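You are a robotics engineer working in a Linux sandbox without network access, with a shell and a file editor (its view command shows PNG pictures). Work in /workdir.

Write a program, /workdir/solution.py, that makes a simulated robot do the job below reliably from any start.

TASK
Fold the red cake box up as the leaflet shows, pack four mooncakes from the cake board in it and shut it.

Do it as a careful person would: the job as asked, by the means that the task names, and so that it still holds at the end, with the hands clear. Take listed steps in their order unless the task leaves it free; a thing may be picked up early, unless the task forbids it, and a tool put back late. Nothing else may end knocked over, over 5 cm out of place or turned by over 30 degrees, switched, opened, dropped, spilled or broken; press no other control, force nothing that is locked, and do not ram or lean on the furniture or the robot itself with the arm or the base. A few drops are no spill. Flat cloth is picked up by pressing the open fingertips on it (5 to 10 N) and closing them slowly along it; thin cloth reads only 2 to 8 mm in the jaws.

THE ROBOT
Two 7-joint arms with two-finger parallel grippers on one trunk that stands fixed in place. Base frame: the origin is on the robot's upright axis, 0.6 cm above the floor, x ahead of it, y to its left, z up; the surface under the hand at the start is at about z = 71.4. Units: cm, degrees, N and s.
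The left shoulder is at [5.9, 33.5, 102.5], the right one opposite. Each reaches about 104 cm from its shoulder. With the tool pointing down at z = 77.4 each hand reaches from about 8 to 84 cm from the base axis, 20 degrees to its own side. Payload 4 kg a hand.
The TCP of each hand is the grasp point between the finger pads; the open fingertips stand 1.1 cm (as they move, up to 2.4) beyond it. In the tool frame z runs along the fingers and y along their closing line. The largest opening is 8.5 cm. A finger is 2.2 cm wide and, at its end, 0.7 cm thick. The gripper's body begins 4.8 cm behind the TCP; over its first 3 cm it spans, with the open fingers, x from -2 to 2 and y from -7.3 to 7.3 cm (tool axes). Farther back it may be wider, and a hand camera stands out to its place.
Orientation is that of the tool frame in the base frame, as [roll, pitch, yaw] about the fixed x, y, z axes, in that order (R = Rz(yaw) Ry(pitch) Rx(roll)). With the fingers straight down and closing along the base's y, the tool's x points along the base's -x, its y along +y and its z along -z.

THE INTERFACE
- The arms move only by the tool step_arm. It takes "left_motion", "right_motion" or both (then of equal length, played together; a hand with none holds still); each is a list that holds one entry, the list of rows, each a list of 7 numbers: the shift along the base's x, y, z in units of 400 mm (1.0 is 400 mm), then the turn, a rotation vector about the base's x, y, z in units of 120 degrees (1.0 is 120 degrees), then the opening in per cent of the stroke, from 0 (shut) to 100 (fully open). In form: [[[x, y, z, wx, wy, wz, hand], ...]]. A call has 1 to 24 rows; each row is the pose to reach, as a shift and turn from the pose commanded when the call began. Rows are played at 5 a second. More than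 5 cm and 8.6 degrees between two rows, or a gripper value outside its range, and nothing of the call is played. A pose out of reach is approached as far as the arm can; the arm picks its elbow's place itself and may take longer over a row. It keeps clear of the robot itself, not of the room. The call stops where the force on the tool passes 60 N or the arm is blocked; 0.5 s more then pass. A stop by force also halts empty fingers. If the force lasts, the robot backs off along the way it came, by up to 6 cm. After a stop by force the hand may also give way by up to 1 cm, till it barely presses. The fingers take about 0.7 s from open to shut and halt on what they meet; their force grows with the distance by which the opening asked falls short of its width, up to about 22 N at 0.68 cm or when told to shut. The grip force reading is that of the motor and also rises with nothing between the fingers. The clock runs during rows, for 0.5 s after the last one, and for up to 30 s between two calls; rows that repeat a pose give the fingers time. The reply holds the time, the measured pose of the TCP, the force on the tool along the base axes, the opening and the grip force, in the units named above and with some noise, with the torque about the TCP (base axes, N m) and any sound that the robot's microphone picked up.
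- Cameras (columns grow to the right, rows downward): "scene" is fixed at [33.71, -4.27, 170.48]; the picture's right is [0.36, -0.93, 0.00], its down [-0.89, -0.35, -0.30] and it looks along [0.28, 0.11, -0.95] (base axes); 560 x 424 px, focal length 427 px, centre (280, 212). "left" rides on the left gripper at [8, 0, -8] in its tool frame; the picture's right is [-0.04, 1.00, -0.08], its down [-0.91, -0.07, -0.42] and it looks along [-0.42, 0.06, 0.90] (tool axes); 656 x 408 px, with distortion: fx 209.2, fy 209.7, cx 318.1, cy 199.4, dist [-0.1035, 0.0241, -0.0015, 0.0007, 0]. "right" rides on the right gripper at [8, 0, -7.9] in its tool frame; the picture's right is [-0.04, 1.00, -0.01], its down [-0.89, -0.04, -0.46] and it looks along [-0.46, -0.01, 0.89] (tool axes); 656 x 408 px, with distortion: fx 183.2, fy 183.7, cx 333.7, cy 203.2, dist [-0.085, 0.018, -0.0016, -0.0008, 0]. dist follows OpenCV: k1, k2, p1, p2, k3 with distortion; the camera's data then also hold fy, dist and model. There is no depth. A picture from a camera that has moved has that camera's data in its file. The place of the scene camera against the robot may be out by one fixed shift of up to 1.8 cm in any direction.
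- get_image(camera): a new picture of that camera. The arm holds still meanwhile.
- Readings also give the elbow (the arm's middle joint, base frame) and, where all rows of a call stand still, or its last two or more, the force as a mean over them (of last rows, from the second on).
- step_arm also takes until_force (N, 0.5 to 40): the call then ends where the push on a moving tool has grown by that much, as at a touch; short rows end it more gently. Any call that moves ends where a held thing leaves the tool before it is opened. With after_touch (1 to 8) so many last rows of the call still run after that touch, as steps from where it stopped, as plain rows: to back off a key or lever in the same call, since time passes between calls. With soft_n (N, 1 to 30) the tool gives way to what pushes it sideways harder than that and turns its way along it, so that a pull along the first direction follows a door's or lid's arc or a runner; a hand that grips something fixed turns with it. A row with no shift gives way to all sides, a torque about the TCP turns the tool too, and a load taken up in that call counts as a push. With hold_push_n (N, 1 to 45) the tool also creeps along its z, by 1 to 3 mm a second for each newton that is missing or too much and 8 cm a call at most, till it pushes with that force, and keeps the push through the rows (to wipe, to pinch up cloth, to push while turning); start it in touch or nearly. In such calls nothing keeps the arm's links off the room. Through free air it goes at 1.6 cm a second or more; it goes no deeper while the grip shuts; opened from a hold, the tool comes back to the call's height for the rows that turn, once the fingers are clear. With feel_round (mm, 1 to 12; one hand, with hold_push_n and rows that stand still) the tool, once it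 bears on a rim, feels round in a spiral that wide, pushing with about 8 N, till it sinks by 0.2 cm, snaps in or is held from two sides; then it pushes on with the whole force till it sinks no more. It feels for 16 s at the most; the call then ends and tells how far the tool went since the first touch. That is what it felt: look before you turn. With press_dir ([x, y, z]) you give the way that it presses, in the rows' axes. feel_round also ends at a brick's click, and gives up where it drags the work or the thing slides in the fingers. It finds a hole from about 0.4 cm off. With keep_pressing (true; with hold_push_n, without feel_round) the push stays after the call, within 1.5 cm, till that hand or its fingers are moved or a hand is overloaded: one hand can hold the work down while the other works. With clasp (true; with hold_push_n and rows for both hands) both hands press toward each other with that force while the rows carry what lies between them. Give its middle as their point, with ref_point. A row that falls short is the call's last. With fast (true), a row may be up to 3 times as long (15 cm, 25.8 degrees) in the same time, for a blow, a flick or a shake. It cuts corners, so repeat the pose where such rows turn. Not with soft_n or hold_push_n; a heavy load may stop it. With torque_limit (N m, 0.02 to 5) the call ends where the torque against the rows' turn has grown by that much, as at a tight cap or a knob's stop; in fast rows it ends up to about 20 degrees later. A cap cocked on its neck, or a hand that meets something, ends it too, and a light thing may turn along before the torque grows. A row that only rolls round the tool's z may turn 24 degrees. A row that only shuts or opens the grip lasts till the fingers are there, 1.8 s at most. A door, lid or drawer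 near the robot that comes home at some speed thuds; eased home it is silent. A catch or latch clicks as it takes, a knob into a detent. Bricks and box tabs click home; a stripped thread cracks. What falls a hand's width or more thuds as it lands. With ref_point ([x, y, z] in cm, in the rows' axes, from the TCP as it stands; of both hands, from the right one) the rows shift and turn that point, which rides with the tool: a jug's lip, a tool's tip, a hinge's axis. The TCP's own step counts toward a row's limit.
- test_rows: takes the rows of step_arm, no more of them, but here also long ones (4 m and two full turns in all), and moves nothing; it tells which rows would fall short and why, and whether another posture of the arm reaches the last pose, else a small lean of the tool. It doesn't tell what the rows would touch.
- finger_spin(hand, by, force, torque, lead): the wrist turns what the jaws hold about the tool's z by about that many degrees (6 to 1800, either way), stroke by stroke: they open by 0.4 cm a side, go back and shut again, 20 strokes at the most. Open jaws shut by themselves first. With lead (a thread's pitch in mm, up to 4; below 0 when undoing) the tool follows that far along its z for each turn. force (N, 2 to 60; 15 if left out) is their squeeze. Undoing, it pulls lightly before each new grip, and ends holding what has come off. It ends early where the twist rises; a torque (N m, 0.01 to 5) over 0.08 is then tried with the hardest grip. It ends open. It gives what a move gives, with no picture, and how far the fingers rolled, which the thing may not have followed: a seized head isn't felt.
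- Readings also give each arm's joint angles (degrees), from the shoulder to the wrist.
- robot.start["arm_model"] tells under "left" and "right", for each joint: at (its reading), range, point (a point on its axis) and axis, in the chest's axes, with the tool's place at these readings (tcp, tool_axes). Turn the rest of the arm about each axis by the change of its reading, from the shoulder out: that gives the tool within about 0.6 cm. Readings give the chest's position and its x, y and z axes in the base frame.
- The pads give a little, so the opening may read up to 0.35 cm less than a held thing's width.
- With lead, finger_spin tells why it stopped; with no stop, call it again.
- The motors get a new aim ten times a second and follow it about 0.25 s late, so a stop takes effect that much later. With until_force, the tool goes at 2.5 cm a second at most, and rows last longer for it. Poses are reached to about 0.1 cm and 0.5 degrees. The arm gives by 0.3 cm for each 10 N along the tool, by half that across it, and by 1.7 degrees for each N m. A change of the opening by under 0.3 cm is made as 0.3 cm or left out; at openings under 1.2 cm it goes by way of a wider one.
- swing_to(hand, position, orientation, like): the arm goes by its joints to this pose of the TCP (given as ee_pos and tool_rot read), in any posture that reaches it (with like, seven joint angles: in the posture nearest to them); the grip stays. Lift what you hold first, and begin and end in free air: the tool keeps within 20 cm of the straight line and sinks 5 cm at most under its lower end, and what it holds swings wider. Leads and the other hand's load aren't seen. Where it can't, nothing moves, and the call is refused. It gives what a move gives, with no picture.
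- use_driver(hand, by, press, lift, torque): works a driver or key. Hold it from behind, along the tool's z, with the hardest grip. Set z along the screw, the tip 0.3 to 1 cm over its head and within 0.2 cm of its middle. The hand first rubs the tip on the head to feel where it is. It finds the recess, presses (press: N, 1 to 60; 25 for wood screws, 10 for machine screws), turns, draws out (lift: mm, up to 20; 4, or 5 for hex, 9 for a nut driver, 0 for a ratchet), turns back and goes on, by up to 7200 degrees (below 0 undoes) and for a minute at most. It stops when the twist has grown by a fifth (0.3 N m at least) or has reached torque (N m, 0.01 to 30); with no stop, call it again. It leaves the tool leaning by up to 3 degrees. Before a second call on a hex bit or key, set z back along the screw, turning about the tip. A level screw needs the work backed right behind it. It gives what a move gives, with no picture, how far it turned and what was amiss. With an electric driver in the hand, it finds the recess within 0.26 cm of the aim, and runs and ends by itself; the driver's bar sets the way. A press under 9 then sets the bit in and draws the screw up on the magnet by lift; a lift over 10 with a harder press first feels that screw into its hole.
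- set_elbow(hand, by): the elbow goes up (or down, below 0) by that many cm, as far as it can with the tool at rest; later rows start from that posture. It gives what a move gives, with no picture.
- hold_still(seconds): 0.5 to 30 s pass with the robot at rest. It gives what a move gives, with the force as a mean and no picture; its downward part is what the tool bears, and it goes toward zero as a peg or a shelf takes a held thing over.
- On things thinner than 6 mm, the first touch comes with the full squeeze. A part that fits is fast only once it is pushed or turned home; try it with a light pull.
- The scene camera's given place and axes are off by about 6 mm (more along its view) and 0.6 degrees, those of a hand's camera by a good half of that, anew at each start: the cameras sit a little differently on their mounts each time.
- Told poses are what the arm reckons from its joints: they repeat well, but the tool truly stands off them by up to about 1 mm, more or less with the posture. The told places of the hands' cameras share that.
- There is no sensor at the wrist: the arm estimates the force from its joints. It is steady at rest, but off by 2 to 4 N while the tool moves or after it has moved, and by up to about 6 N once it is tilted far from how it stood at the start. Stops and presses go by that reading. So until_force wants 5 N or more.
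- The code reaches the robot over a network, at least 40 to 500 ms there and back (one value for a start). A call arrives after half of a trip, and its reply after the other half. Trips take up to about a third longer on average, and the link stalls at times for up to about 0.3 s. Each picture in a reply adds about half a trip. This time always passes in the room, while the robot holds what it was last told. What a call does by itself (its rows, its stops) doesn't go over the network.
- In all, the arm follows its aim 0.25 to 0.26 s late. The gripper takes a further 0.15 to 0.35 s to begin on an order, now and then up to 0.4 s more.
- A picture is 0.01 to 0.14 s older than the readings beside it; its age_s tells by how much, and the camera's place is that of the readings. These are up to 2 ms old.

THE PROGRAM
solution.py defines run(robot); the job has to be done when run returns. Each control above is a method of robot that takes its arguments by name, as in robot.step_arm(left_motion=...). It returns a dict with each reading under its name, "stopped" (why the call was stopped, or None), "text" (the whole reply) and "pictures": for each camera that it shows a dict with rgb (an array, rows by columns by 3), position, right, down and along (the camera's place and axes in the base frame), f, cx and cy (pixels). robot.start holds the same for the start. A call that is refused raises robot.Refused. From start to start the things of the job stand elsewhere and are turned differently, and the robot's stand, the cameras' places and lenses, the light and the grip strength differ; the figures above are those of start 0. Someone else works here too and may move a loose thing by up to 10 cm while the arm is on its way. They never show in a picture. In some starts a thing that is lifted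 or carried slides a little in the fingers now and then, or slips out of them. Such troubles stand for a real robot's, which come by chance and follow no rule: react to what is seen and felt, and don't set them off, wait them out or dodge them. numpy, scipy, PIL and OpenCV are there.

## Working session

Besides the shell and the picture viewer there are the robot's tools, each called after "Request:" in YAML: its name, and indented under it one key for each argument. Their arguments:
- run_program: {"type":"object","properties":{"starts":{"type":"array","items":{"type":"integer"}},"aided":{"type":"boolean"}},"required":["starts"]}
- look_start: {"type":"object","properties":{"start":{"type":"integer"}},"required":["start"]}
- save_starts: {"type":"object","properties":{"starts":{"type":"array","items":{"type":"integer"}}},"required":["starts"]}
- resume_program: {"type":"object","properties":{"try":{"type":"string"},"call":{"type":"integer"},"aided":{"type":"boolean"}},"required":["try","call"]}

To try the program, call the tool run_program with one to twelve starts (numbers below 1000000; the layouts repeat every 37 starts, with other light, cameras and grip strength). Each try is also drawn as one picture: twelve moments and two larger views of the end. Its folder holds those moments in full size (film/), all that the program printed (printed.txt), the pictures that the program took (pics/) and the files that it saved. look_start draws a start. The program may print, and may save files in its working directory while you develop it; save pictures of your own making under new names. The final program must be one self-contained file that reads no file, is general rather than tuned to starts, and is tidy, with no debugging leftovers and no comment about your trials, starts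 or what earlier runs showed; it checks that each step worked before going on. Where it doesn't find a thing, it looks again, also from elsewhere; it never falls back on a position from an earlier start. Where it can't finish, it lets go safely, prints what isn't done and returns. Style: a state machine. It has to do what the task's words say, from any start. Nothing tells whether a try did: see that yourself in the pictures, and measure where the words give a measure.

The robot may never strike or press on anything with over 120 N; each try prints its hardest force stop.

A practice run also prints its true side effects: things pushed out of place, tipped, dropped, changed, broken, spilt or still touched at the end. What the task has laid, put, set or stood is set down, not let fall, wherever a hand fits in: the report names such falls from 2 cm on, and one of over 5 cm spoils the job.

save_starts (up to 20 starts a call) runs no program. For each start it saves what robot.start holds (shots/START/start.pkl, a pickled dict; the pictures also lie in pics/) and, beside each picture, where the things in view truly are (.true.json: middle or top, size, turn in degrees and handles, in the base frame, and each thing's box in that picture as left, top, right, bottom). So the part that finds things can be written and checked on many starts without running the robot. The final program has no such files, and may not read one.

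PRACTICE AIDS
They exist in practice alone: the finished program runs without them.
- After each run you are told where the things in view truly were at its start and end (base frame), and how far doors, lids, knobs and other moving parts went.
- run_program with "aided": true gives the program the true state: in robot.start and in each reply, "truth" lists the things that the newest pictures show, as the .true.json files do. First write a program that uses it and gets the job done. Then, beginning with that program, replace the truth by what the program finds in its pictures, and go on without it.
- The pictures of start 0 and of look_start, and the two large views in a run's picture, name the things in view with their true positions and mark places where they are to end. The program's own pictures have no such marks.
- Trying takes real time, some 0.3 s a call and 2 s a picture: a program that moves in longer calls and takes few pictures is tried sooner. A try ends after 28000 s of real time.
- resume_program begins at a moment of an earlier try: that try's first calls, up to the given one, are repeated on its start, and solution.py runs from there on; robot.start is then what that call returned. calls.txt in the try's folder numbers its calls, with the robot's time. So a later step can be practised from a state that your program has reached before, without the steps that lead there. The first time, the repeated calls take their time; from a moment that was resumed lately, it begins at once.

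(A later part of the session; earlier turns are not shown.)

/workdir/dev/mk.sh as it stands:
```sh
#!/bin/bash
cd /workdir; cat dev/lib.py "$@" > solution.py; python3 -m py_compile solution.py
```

```bash
cd /workdir && ls && ls src dev tools runs | head -120 && cat mk.sh && wc -l src/*.py dev/*.py
```

```text
__pycache__
dev
mk.sh
pics
runs
shots
solution.py
src
start0
tools
v
dev:
e1.py
e10.py
e11.py
e12.py
e13.py
e14.py
e15.py
e16.py
e2.py
e3.py
e4.py
e40.py
e5.py
e6.py
e7.py
e8.py
e9.py
lib.py
mk.sh
mks.sh
s1.py
s2.py
s2_old.py
s3.py

runs:
003_start0
004_start33
005_start33
006_start33
007_start33
008_start33
009_start7
010_start33
011_start33
012_start33
013_start33
014_start33
015_start33
016_start33
017_start33
018_start33
019_start33
020_start33
021_start33
022_start33
023_start33
024_start33
025_start25
025_start3
025_start35
025_start6
026_start35
027_start35
028_start33
029_start33
030_start33
031_start33
032_start33
033_start33
034_start33
035_start33
036_start33
037_start33
038_start33
039_start33
040_start33
041_start33
042_start33
043_start33
044_start33
045_start33
046_start33
047_start8
048_start8
049_start8
050_start8

src:
p0_base.py
p1_vision.py
p2_table.py
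p3_arms.py
p5_job.py
p8_run.py
p9_dev.py

tools:
cam.py
last.sh
log.sh
mont.py
orthoall.py
ov.py
t_blank.py
t_map.py
t_plan.py
truth.py
#!/bin/bash
# mk.sh            -> final program ; mk.sh FROM TO [STATE] [TRIES] -> with dev hooks
cd /workdir
if [ -z "$1" ]; then cat src/p[0-8]_*.py > solution.py; else cat src/p[0-9]_*.py > solution.py; echo "FROM, TO, STATE = $1, $2, '$3'" >> solution.py; fi
python3 -m py_compile solution.py
   164 src/p0_base.py
   187 src/p1_vision.py
   113 src/p2_table.py
   171 src/p3_arms.py
   378 src/p5_job.py
    41 src/p8_run.py
    76 src/p9_dev.py
    21 dev/e1.py
    32 dev/e10.py
    45 dev/e11.py
    32 dev/e12.py
    18 dev/e13.py
    25 dev/e14.py
    25 dev/e15.py
    27 dev/e16.py
    23 dev/e2.py
    25 dev/e3.py
    43 dev/e4.py
     8 dev/e40.py
    55 dev/e5.py
    32 dev/e6.py
    30 dev/e7.py
    29 dev/e8.py
    44 dev/e9.py
   140 dev/lib.py
    89 dev/s1.py
   101 dev/s2.py
    92 dev/s2_old.py
    48 dev/s3.py
  2114 total
```

```bash
cd /workdir && cat src/p0_base.py src/p1_vision.py
```

```text
"""Fold the red cake box as its leaflet shows, pack four mooncakes in it and shut it.

The job is a state machine (class Job). Each state looks, acts and looks again; it names the
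next state only when the pictures show that its step has worked. The box is followed by fitting
a hinged model of its panels to its red outline in the hand cameras' pictures.

Units are cm, degrees and N. The box frame has its origin on the table under the middle of the
box's floor, with x to the right, y toward the lid and z up.
"""
import collections
import itertools
import re
from functools import partial

import cv2
import numpy as np
from scipy import ndimage, optimize, sparse
from scipy.sparse import csgraph
from scipy.spatial.transform import Rotation

X, Y, Z = np.eye(3)
LEFT, RIGHT = 'left', 'right'
OTHER = {LEFT: RIGHT, RIGHT: LEFT}
SIGN = {LEFT: -1, RIGHT: 1}


class Setback(Exception):
    """A step did not work; it may be tried again."""


# ---------------------------------------------------------------------------------- geometry

def vec(*values):
    return np.array(values, float)


def unit(v):
    return v / np.linalg.norm(v, axis=-1, keepdims=True)


def polar(angle):
    return vec(np.cos(np.radians(angle)), np.sin(np.radians(angle)))


def turn(axis, angle):
    return Rotation.from_rotvec(unit(axis) * np.radians(angle)).as_matrix()


def wrap(angle):
    return (angle + 180) % 360 - 180


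def placed(points, poses):
    """Points (n, 2) of the box frame on the table (m, n, 2), for poses (m, 3) of x, y, yaw."""
    poses = np.atleast_2d(poses)
    cos, sin = polar(poses[:, 2])[:, :, None]
    x, y = np.asarray(points, float).T[:2]
    return np.stack([poses[:, :1] + cos * x - sin * y, poses[:, 1:2] + sin * x + cos * y], -1)


def lattice(*axes):
    return np.stack(np.meshgrid(*axes, indexing='ij'), -1).astype(float)


def along_outline(corners, spacing):
    """Evenly spaced points on a polygon's edges, with the direction of the edge at each."""
    corners = np.asarray(corners, float)
    points, directions = [], []
    for a, b in zip(corners, np.roll(corners, -1, 0)):
        count = max(1, round(np.linalg.norm(b - a) / spacing))
        points += [a + (b - a) * (i + 0.5) / count for i in range(count)]
        directions += [unit(b - a)] * count
    return np.array(points), np.array(directions)


# ----------------------------------------------------------------------------- the box model

CARD = 0.3
WALL = 4.3
SIDE_X, END_Y, EAR_Y, WING_X = 7.65, 8.15, 7.83, 7.22
LID = 15.3


def cut_pattern():
    """The panels as they lie flat: name -> (parent, point on hinge, hinge axis, corners)."""
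    def both_sides(*half):
        return [*half, *[(-x, y) for x, y in reversed(half)]]

    lid_y = END_Y + WALL
    flap_y = lid_y + LID
    panels = {
        'floor': (None, (0, 0), X, both_sides((SIDE_X, -END_Y), (SIDE_X, END_Y))),
        'front': ('floor', (0, -END_Y), -X, both_sides((7.75, -12.47), (7.75, -END_Y))),
        'rim': ('front', (0, -12.47), -X, both_sides((7.75, -13.16), (7.75, -12.47))),
        'inner': ('rim', (0, -13.16), -X, both_sides(
            (2.4, -17.1), (2.6, -17.4), (5.9, -17.4), (6.1, -17.1), (7.1, -17.1), (7.4, -13.16))),
        'back': ('floor', (0, END_Y), X, both_sides((7.75, END_Y), (7.75, lid_y))),
        'lid': ('back', (0, lid_y), X, both_sides((7.3, lid_y), (7.3, flap_y))),
        'flap': ('lid', (0, flap_y), X, both_sides((6.7, flap_y), (5.6, 31.2))),
    }
    for side, s in SIGN.items():
        def part(parent, hinge, axis, *corners):
            return parent, (s * hinge[0], hinge[1]), axis, [(s * x, y) for x, y in corners]

        wall = side + ' side'
        panels[wall] = part('floor', (SIDE_X, 0), -s * Y,
                            (SIDE_X, -EAR_Y), (12, -EAR_Y), (12, EAR_Y), (SIDE_X, EAR_Y))
        panels[side + ' front ear'] = part(wall, (0, -EAR_Y), -X, (8, -EAR_Y), (11.8, -EAR_Y),
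                                           (11.8, -12.2), (10.9, -13.25), (8, -13.25))
        panels[side + ' back ear'] = part(wall, (0, EAR_Y), X, (8, EAR_Y), (11.8, EAR_Y),
                                          (11.8, 11.7), (10.9, 12.75), (8, 12.75))
        panels[side + ' wing'] = part('lid', (WING_X, 0), -s * Y, (WING_X, 13.1), (9.4, 14.6),
                                      (10.65, 17), (10.65, 25.7), (WING_X, 27.1))
    return panels


PANELS = cut_pattern()
RIMS = {name: along_outline(panel[3], 0.8) for name, panel in PANELS.items()}


class Box:
    """Where the box stands (x, y, z of the table, yaw) and how far each crease is folded."""

    def __init__(self, **state):
        self.state = {**dict.fromkeys(PANELS, 0.0), **state}
        self.pose = vec(self['x'], self['y'], self['yaw'])
        self.origin = vec(self['x'], self['y'], self['z'])
        self.axes = turn(Z, self['yaw'])
        self.ex, self.ey = self.axes.T[:2]

    def __getitem__(self, key):
        return self.state[key]

    def changed(self, changes):
        return Box(**{**self.state, **dict(changes)})

    def moved_to(self, pose):
        return self.changed(zip(('x', 'y', 'yaw'), pose))

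    def point(self, x, y, z):
        return self.origin + self.axes @ (x, y, z)

    def panel_frames(self):
        """For each panel the rotation and shift that take it from the flat pattern to its place."""
        frames = {None: (self.axes, self.point(0, 0, CARD / 2))}
        folds = Rotation.from_rotvec([p[2] * np.radians(self[n]) for n, p in PANELS.items()])
        for (name, (parent, hinge, _, _)), fold in zip(PANELS.items(), folds.as_matrix()):
            rotation, shift = frames[parent]
            pivot = vec(*hinge, 0)
            frames[name] = rotation @ fold, shift + rotation @ (pivot - fold @ pivot)
        return frames

    def rims(self, eye):
        """Points round that face of each panel which the eye sees, and the edges' directions."""
        frames = self.panel_frames()
        points, directions = [], []
        for name, (flat, along) in RIMS.items():
            rotation, shift = frames[name]
            normal = rotation[:, 2] * np.sign(rotation[:, 2] @ (eye - shift))
            points.append(flat @ rotation.T[:2] + shift + normal * CARD / 2)
            directions.append(along @ rotation.T[:2])
        return points, directions


# ------------------------------------------------------------------------------------ vision

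class View:
    """A hand camera's picture. mount is the camera's shift and turn against its told place."""

    def __init__(self, picture, mount):
        self.rgb = np.asarray(picture['rgb'], np.float32)
        self.told = vec(*picture['position']), vec(*(picture[k] for k in ('right', 'down', 'along')))
        self.focal = vec(picture['f'], picture['fy'])
        self.centre = vec(picture['cx'], picture['cy'])
        self.dist = vec(*picture['dist'])
        self.set_mount(mount)
        red, green, blue = np.log(cv2.GaussianBlur(self.rgb, (0, 0), 0.7) + 6).transpose(2, 0, 1)
        self.chroma = np.stack([red - green, blue - green], -1)
        self.redness = self.chroma @ np.float32([1, 0.25])
        self.dark = np.maximum(red, green) < np.percentile(red, 80) - 0.85
        self.set_red_level(0.65)

    def set_mount(self, mount):
        position, axes = self.told
        self.eye = position + mount[:3] @ axes
        self.axes = Rotation.from_rotvec(np.radians(mount[3:])).as_matrix() @ axes

    def set_red_level(self, level):
        """Score each pixel: 1 for the box's red, 0 for a gripper's black, -1 for all else."""
        self.red_level = level
        self.score = np.where(self.redness > level, 1, np.where(self.dark, 0, -1)).astype(np.float32)

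    def project(self, points):
        local = (points - self.eye) @ self.axes.T
        x, y = np.moveaxis(local[..., :2] / np.maximum(local[..., 2:], 0.5), -1, 0).clip(-3, 3)
        k1, k2, p1, p2, k3 = self.dist
        r2 = x * x + y * y
        gain = 1 + r2 * (k1 + r2 * (k2 + r2 * k3))
        bent = [x * gain + 2 * p1 * x * y + p2 * (r2 + 2 * x * x),
                y * gain + 2 * p2 * x * y + p1 * (r2 + 2 * y * y)]
        return np.stack(bent, -1) * self.focal + self.centre

    def colours(self, image, points, outside=np.nan):
        """What an image of several channels holds where these points of the room appear."""
        pixels = self.project(points)
        return np.stack([sample(c, pixels, outside) for c in np.moveaxis(image, -1, 0)], -1)

    def silhouette(self, box):
        mask = np.zeros(self.score.shape, np.uint8)
        for rim in box.rims(self.eye)[0]:
            cv2.fillPoly(mask, [np.round(self.project(rim) * 8).astype(np.int32)], 1, shift=3)
        return mask.astype(np.float32)

    def outline(self, box):
        """The model's rim points that lie on its silhouette: index, pixel and outward normal."""
        points, directions = map(np.vstack, box.rims(self.eye))
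        pixels = self.project(points)
        normals = unit(self.project(points + 0.05 * directions) - pixels + 1e-9)[:, ::-1] * (1, -1)
        steps = vec(-8, -2.5, 2.5, 8)[:, None, None]
        covered = sample(self.silhouette(box), pixels + steps * normals, np.nan)
        step = covered[:2].mean(0) - covered[2:].mean(0)
        index = np.flatnonzero(abs(step) > 0.8)
        return index, pixels[index], normals[index] * np.sign(step[index, None])

    def match_edges(self, box, span):
        """Pair the model's outline with the nearest red edges, up to span pixels away.

        Gives index, edge pixel and normal of each pair, and how many points lie in plain sight.
        """
        index, pixels, normals = self.outline(box)
        steps = np.arange(-span - 3, span + 4.0)
        lines = pixels[:, None] + steps[:, None] * normals[:, None]
        over = sample(self.redness, lines, np.nan) - self.red_level
        dark = sample(self.dark.astype(np.float32), lines, 1) > 0.5
        crossing = ((over[:, :-5] > 0) & (over[:, 2:-3] > 0) & (over[:, 3:-2] <= 0)
                    & (over[:, 5:] <= 0) & ~dark[:, 5:])
        at = np.where(crossing, abs(steps[2:-3] + 0.5), np.inf).argmin(1) + 2
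        rows = np.flatnonzero(crossing.any(1))
        inner, outer = over[rows, at[rows]], over[rows, at[rows] + 1]
        offset = steps[at[rows]] + inner / (inner - outer)
        in_sight = np.count_nonzero(~dark[:, span + 6] | crossing.any(1))
        return index[rows], pixels[rows] + offset[:, None] * normals[rows], normals[rows], in_sight

    def misfit(self, box, match):
        index, edges, normals, _ = match
        pixels = self.project(np.vstack(box.rims(self.eye)[0])[index])
        return ((pixels - edges) * normals).sum(1)

    def agreement(self, box):
        """The share of the model's visible outline that lies on a red edge of the picture."""
        match = self.match_edges(box, 4)
        return np.count_nonzero(abs(self.misfit(box, match)) < 3) / max(match[3], 25)


def sample(image, pixels, outside=0.0, order=1):
    return ndimage.map_coordinates(image, [pixels[..., 1], pixels[..., 0]], order=order, cval=outside)


def search_pose(view, box, shift, twist, step):
    """Try poses within shift and twist of the box's; keep the one that best covers the red."""
    rims, directions = box.rims(view.eye)
    inside = np.vstack([(0.6 * rim + 0.4 * rim.mean(0))[::5] for rim in rims])
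    points = np.vstack(rims)[::2]
    across = unit(np.cross(np.vstack(directions)[::2], points - view.eye)) * step
    beside = np.vstack([points + across, points - across])
    beside = beside[sample(view.silhouette(box), view.project(beside), 1) == 0]
    local = (np.vstack([inside, beside]) - box.origin) @ box.axes
    weights = np.r_[np.ones(len(inside)), -np.ones(len(beside))]
    shifts = np.arange(-shift, shift + 0.01, step)
    best, best_score = box.pose, -np.inf
    for yaw in np.arange(-twist, twist + 0.01, 4 * step):
        poses = box.pose + lattice(shifts, shifts, [yaw]).reshape(-1, 3)
        heights = np.broadcast_to(local[:, 2:] + box['z'], (len(poses), len(local), 1))
        pixels = view.project(np.concatenate([placed(local, poses), heights], -1))
        scores = sample(view.score, pixels, order=0) @ weights
        if scores.max() > best_score:
            best, best_score = poses[scores.argmax()], scores.max()
    return box.moved_to(best)


def search_folds(views, box, ranges):
    """Try the fold angles in ranges (crease -> angles); keep those that best cover the red."""
    def merit(angles):
        surprise = sum(abs(angle - box[name]) for name, angle in zip(ranges, angles))
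        guess = box.changed(zip(ranges, angles))
        return sum((view.silhouette(guess) * view.score).sum() for view in views) - 2 * surprise

    return box.changed(zip(ranges, max(itertools.product(*ranges.values()), key=merit)))


def refine(views, box, doubts, mount=None, spans=(14, 8, 4, 3)):
    """Fit the values named in doubts (name -> how far off it may be) to the red edges.

    With a mount given, the camera's mount is fitted too. Gives the box and the mount.
    """
    prior = vec(*(box[name] for name in doubts))
    sigma = vec(*doubts.values())
    if mount is not None:
        prior, sigma = np.r_[prior, mount], np.r_[sigma, np.full(6, 0.5)]

    def unpack(offsets):
        values = prior + offsets * sigma
        if mount is not None:
            for view in views:
                view.set_mount(values[len(doubts):])
        return box.changed(zip(doubts, values))

    def residuals(offsets, matches):
        guess = unpack(offsets)
        return np.concatenate([v.misfit(guess, m) for v, m in zip(views, matches)])

    offsets = np.zeros(len(prior))
    for span in spans:
        matches = [view.match_edges(unpack(offsets), span) for view in views]
        errors = residuals(offsets, matches)
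        slopes = np.array([residuals(offsets + 1e-3 * d, matches) - errors
                           for d in np.eye(len(prior))]) * 1e3
        step = np.zeros(len(prior))
        for scale in np.geomspace(span, span / 4, 6):
            weighted = slopes / (1 + ((errors + step @ slopes) / scale) ** 2) / (3 * span)
            step = -np.linalg.solve(weighted @ slopes.T + np.eye(len(prior)), weighted @ errors + offsets)
        offsets += step
    return unpack(offsets), (prior + offsets * sigma)[len(doubts):]


POSE_DOUBT = {'x': 3, 'y': 3, 'yaw': 10}


def learn_red_level(view, box):
    """The redness that parts the flat blank from the table round it."""
    mask = view.silhouette(box) > 0
    card = ndimage.binary_erosion(mask, iterations=5) & ~view.dark
    table = ndimage.binary_dilation(mask, iterations=20) & ~mask & ~view.dark
    if not (card.any() and table.any()):
        return view.red_level
    return (np.median(view.redness[card]) + np.median(view.redness[table])) / 2


def find_blank(view, table_z):
    """Search the whole table under this camera for the flat blank."""
    lit = view.redness[~view.dark]
    view.set_red_level((np.median(lit) + np.percentile(lit, 97)) / 2)
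    middle = view.eye + view.axes[2] * (table_z - view.eye[2]) / view.axes[2, 2]
    across = np.degrees(np.arctan2(view.axes[0, 1], view.axes[0, 0])) + 90
    box = search_pose(view, Box(x=middle[0], y=middle[1], z=table_z, yaw=across), 34, 180, 2)
    box = search_pose(view, box, 2, 8, 1)
    view.set_red_level(learn_red_level(view, box))
    box = refine([view], box, {**POSE_DOUBT, 'z': 2})[0]
    return box.changed({'yaw': wrap(box['yaw'] + 90) - 90})
```

```bash
cd /workdir && cat src/p2_table.py src/p3_arms.py
```

```text
# --------------------------------------------------------------------------------- the table

# What a stretch of the work asks of the box's place, as points of the box frame: where there
# must be table underneath, where it must be bare, and where each arm's wrist has to get to.
Needs = collections.namedtuple('Needs', 'support room wrists')
FOR_WALLS = Needs([(-14, -4), (14, -4), (0, -10)],
                  [(17, -14), (18, -7), (18, 0), (18, 7), (17, 14), (-18, 0)],
                  {LEFT: [(-8, 13)], RIGHT: [(8, 13)]})
FOR_FRONT = Needs([(0, -20.5), (-8, -9), (8, -9)], [(18, 3), (13, -10)], {RIGHT: [(16, 4)]})
FOR_LID = Needs([(-8, -11), (8, -11)],
                [(15, 0), (18, 10), (22, 16), (22, 22), (16, 26), (-16, 26), (-26, 25)],
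                {LEFT: [(-15, 20)], RIGHT: [(15, 20)]})
BLANK_OUTLINE = along_outline([(7.5, -17.4), (12, -13), (12, 12), (10.7, 26), (5.6, 31.2), (-5.6, 31.2),
                               (-10.7, 26), (-12, 12), (-12, -13), (-7.5, -17.4)], 2.5)[0]
FOOTPRINT = np.vstack([BLANK_OUTLINE, lattice([-5, 5], np.arange(-9, 25, 8)).reshape(-1, 2)])


class TableMap:
    """The room that the table offers, in cells of 1 cm: its bare top and its front edge."""

    CORNER = vec(5, -55)
    CELLS = lattice(np.arange(120), np.arange(145)) + CORNER

    def __init__(self, views, box):
        points = np.dstack([self.CELLS, np.full(self.CELLS.shape[:2], box['z'])])
        blank = self.paint([placed(BLANK_OUTLINE, box.pose)[0]])
        away = ndimage.distance_transform_edt(~blank)
        votes = np.zeros(blank.shape)
        for view in views:
            colour = view.colours(np.dstack([view.chroma, view.score]), points)
            chroma, seen = colour[..., :2], abs(colour[..., 2]) > 0.5
            ring = seen & (away > 1) & (away < 6)
            if ring.sum() > 50:
                wood = np.median(chroma[ring], 0) / (np.median(chroma[ring], 0) ** 2).sum()
                wooden = (chroma @ wood > 0.65) & (abs(chroma @ (wood[::-1] * (1, -1))) < 0.3)
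                votes += seen * np.where(wooden, 1, -0.9)
        labels, _ = ndimage.label(ndimage.binary_opening((votes > 0) | (away <= 1), iterations=3))
        bare = labels == np.median(labels[blank])
        self.edge = self.front_edge(bare, votes < 0)
        free = ndimage.binary_opening(bare | (self.depth(self.CELLS) < 3), iterations=5)
        self.clearance = ndimage.distance_transform_edt(free) - ndimage.distance_transform_edt(~free)

    def paint(self, polygons):
        mask = np.zeros(self.CELLS.shape[:2], np.uint8)
        for polygon in polygons:
            cv2.fillPoly(mask, [np.round(polygon - self.CORNER).astype(np.int32)[:, ::-1]], 1)
        return mask > 0

    def front_edge(self, bare, other):
        """The straight line (normal and distance) along which the bare top is seen to begin."""
        rows, columns = bare.argmax(0), np.arange(bare.shape[1])
        starts = np.column_stack([rows, columns])[(rows > 2) & other[rows - 2, columns]] + self.CORNER
        if len(starts) < 20:
            raise Setback("the table's front edge is not in sight")
        normals = polar(np.arange(-50, 51)).T
        distances = normals @ starts.T
        support = (abs(distances[:, :, None] - distances[:, None]) < 0.8).sum(2)
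        i, j = np.unravel_index(support.argmax(), support.shape)
        return normals[i], distances[i, j]

    def depth(self, points):
        """How far points lie behind the table's front edge."""
        return points @ self.edge[0] - self.edge[1]

    def room(self, points):
        """How far points lie from anything that stands on or beside the table."""
        return sample(self.clearance, (points - self.CORNER)[..., ::-1])

    def crowding(self, points, poses):
        return (np.maximum(2.5 - self.room(placed(points, poses)), 0) ** 2).sum(1)

    def awkwardness(self, poses, needs, shoulders):
        """How badly each pose of the box suits these needs."""
        poses = np.atleast_2d(poses)
        cost = (((poses - (48, 10, -88)) / (14, 20, 12)) ** 2).sum(1) + np.maximum(46 - poses[:, 0], 0) ** 2
        cost += 10 * (np.maximum(-self.depth(placed(needs.support, poses)), 0) ** 2).sum(1)
        cost += 4 * (self.crowding(needs.room, poses) + self.crowding(FOOTPRINT, poses))
        for hand, wrists in needs.wrists.items():
            distance = np.linalg.norm(placed(wrists, poses) - shoulders[hand][:2], axis=-1)
            cost += (np.maximum(distance - REACH + 2, 0) ** 2).sum(1) / 20
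        return cost

    def best_pose(self, needs, shoulders):
        """The pose that suits the first of the needs, and the later ones as far as it can."""
        poses = lattice(np.arange(40, 75), np.arange(-4, 36), np.arange(-110, -54, 3)).reshape(-1, 3)
        first, *later = (self.awkwardness(poses, n, shoulders) for n in needs)
        return poses[np.argmin(first + sum(np.minimum(c, c.min() + 4) for c in later))]

    def route(self, start, goal):
        """Poses by which the box slides from start to goal, on the table and clear of things."""
        cell = vec(2, 2, 5)
        low, high = np.minimum(start, goal) - 8 * cell, np.maximum(start, goal) + 8 * cell
        grid = lattice(*map(np.arange, low, high, cell))
        poses = grid.reshape(-1, 3)
        toll = (1 + 3 * self.crowding(FOOTPRINT, poses)
                + np.maximum(-self.depth(placed(BLANK_OUTLINE, poses)), 0).mean(1) / 2
                + 3 * np.maximum(10 - self.depth(poses[:, :2]), 0) ** 2
                + np.maximum(abs(poses[:, 0] - 54) - 16, 0) ** 2)
        nodes = np.arange(len(poses)).reshape(grid.shape[:3])
        steps = lattice(*[(-1, 0, 1)] * 3).reshape(-1, 3).astype(int)
        heads = np.array([np.roll(nodes, step, (0, 1, 2))[1:-1, 1:-1, 1:-1].ravel() for step in steps])
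        tails = np.broadcast_to(nodes[1:-1, 1:-1, 1:-1].ravel(), heads.shape)
        lengths = np.linalg.norm(steps, axis=1)[:, None] * toll[heads]
        graph = sparse.csr_matrix((lengths.ravel(), (tails.ravel(), heads.ravel())), (len(poses),) * 2)
        node, last = (np.linalg.norm((poses - p) / cell, axis=1).argmin() for p in (start, goal))
        onward = csgraph.dijkstra(graph, indices=last, return_predecessors=True)[1]
        path = [start]
        while node != last:
            node = onward[node]
            path.append(poses[node])
        return [*ndimage.uniform_filter1d(vec(*path, goal), 3, axis=0)[1:-2], goal]


# ---------------------------------------------------------------------------------- the arms

REACH = 70.5            # from the shoulder to the wrist, with the elbow still bent
HAND_LENGTH = 31.0      # from the wrist to the TCP
FINGER_HALF = 1.1       # half the width of a finger
STROKE = 8.5


class Pose(collections.namedtuple('Pose', 'tip rotation gap', defaults=[0.0])):
    """A hand's pose, told by the point between its fingertips, and its opening."""

    @staticmethod
    def finger_length(gap):
        """How far the fingertips stand beyond the TCP; the fingers swing on links."""
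        return np.sqrt(5.749 ** 2 - (gap / 2 - 0.55) ** 2) - 3.27

    @classmethod
    def by_corner(cls, point, rotation, side, gap=0.0):
        """The pose that has the fingertips' edge on the tool's +x or -x side at point."""
        return cls(point - side * FINGER_HALF * rotation[:, 0], rotation, gap)

    @property
    def tcp(self):
        return self.tip - self.rotation[:, 2] * self.finger_length(self.gap)

    def shifted(self, by):
        return self._replace(tip=self.tip + by)

    def opened(self, gap):
        """The same TCP with another opening."""
        return Pose(self.tcp + self.rotation[:, 2] * self.finger_length(gap), self.rotation, gap)


def upright(camera_side):
    """The tool pointing down, with its camera to that side."""
    return np.column_stack([camera_side, np.cross(-Z, camera_side), -Z])


def leaning(rotation, toward, angle):
    return turn(np.cross(Z, toward), angle) @ rotation


def heading(angle):
    return vec(*polar(angle), 0)


class Slipped(Setback):
    """What was carried has left the fingers."""


class Arms:
    """Moves the hands through poses and keeps track of what each was last told."""

    LEAST_AZIMUTH = {LEFT: 135, RIGHT: -135}

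    def __init__(self, robot):
        self.robot = robot
        self.reply = start = robot.start
        self.clicks = 0
        self.aim = {h: Pose(None, None, min(start[h + '_finger_gap'], STROKE)) for h in OTHER}
        self.aim = {h: self.measured(h) for h in OTHER}
        self.shoulders = {h: start['chest position'] + start['arm_model'][h]['point'][1] @ vec(*start['chest axes'])
                          for h in OTHER}

    def measured(self, hand):
        rotation = Rotation.from_euler('xyz', self.reply[hand + '_tool_rot'], degrees=True).as_matrix()
        gap = self.aim[hand].gap
        return Pose(self.reply[hand + '_ee_pos'] + rotation[:, 2] * Pose.finger_length(gap), rotation, gap)

    def give(self, hand):
        """How far the hand is pushed off its aim; it gives about 1 cm for 20 N."""
        return self.measured(hand).tcp - self.aim[hand].tcp

    def opening(self, hand):
        return self.reply[hand + '_finger_gap']

    def stretch(self, hand, point, rotation):
        wrist = point - rotation[:, 2] * (HAND_LENGTH + Pose.finger_length(0))
        return np.linalg.norm(wrist - self.shoulders[hand])

    def in_reach(self, hand, point, rotation, axis=None):
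        """The rotation, turned about axis by no more than the arm needs to reach the point."""
        if axis is None:
            axis = np.cross(Z, point - self.shoulders[hand])
        angles = np.radians(sorted(range(-45, 46), key=abs))
        options = Rotation.from_rotvec(np.outer(angles, unit(axis))).as_matrix() @ rotation
        return min(options, key=lambda r: max(self.stretch(hand, point, r), REACH))

    def reaching(self, hand, point, rotation, side=0, axis=None):
        """A pose within reach that has the fingertips' middle, or an edge of them, at point."""
        return Pose.by_corner(point, self.in_reach(hand, point, rotation, axis), side)

    def rows(self, hand, poses, step=4.0, least=1):
        """Poses from the hand's aim through the given ones, at most step apart."""
        rows, last = [], self.aim[hand]
        for pose in poses:
            start = last.opened(pose.gap)
            twist = Rotation.from_matrix(pose.rotation @ start.rotation.T).as_rotvec()
            way = max(np.linalg.norm(pose.tip - start.tip) / step, np.degrees(np.linalg.norm(twist)) / 8)
            count = max(least, int(np.ceil(way - 1e-6)))
            rows += [Pose(start.tip + (pose.tip - start.tip) * t,
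                          Rotation.from_rotvec(twist * t).as_matrix() @ start.rotation, pose.gap)
                     for t in np.arange(1, count + 1) / count]
            last = pose
        return rows

    def encode(self, hand, pose):
        aim = self.aim[hand]
        twist = Rotation.from_matrix(pose.rotation @ aim.rotation.T).as_rotvec(degrees=True)
        return np.r_[(pose.tcp - aim.tcp) / 40, twist / 120, np.clip(pose.gap / STROKE, 0, 1) * 100].tolist()

    def play(self, paths, carrying=False, **options):
        """Play rows for one hand or both. With until_force, tell whether it ended at a touch."""
        while any(paths.values()):
            count = min(24, max(map(len, paths.values())))
            batch = {h: (rows + rows[-1:] * count)[:count] for h, rows in paths.items() if rows}
            self.reply = self.robot.step_arm(
                **{h + '_motion': [[self.encode(h, row) for row in rows]] for h, rows in batch.items()}, **options)
            self.clicks += self.reply['text'].count('click')
            self.aim.update({h: rows[-1] for h, rows in batch.items()})
            stop = self.reply['stopped']
            if not stop and 'out of reach' not in self.reply['text']:
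                paths = {h: rows[count:] for h, rows in paths.items()}
                continue
            row = re.search(r'row (\d+)', stop or '')
            played = int(np.clip(int(row.group(1)), 1, count)) if row else count
            for hand, rows in batch.items():
                self.aim[hand] = rows[played - 1]
                self.aim[hand] = self.measured(hand)
            if stop and 'left the tool' in stop:
                if carrying:
                    raise Slipped('it slipped out of the fingers')
                paths = {h: self.rows(h, paths[h][played - 1:] or paths[h][-1:]) for h in batch}
            elif stop and 'until_force' in options:
                return True
            else:
                raise Setback(stop or 'a pose is out of reach')
        return False

    def move(self, hand, *poses, step=4.0, dwell=0, **options):
        return self.play({hand: self.rows(hand, poses + poses[-1:] * dwell, step)}, **options)

    def move_both(self, poses, count):
        """Move both hands, each to its pose, in the same rows."""
        self.play({hand: self.rows(hand, [pose], least=count) for hand, pose in poses.items()})

    def travel(self, hand, *poses, step=4.0, **options):
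        """Move through free air, turning the wrist the way round that it can go."""
        def azimuth(rotation):
            least = self.LEAST_AZIMUTH[hand]
            return (np.degrees(np.arctan2(rotation[1, 0], rotation[0, 0])) - least) % 360 + least

        start, first = self.aim[hand], poses[0]
        before, after = azimuth(start.rotation), azimuth(first.rotation)
        if abs(after - before) > 140:
            poses = Pose((start.tip + first.tip) / 2, upright(heading((before + after) / 2)), first.gap), *poses
        for _ in range(2):
            self.move(hand, *poses, step=step, **options)
            if np.linalg.norm(self.give(hand)) < 0.35:
                return
            self.aim[hand] = self.measured(hand)
            poses = poses[-1:]
        raise Setback(f'something is in the way of the {hand} hand')

    def grip(self, hand, gap, dwell=3):
        self.move(hand, self.aim[hand].opened(gap), dwell=dwell)

    def wait(self, seconds):
        self.reply = self.robot.hold_still(seconds=seconds)
```

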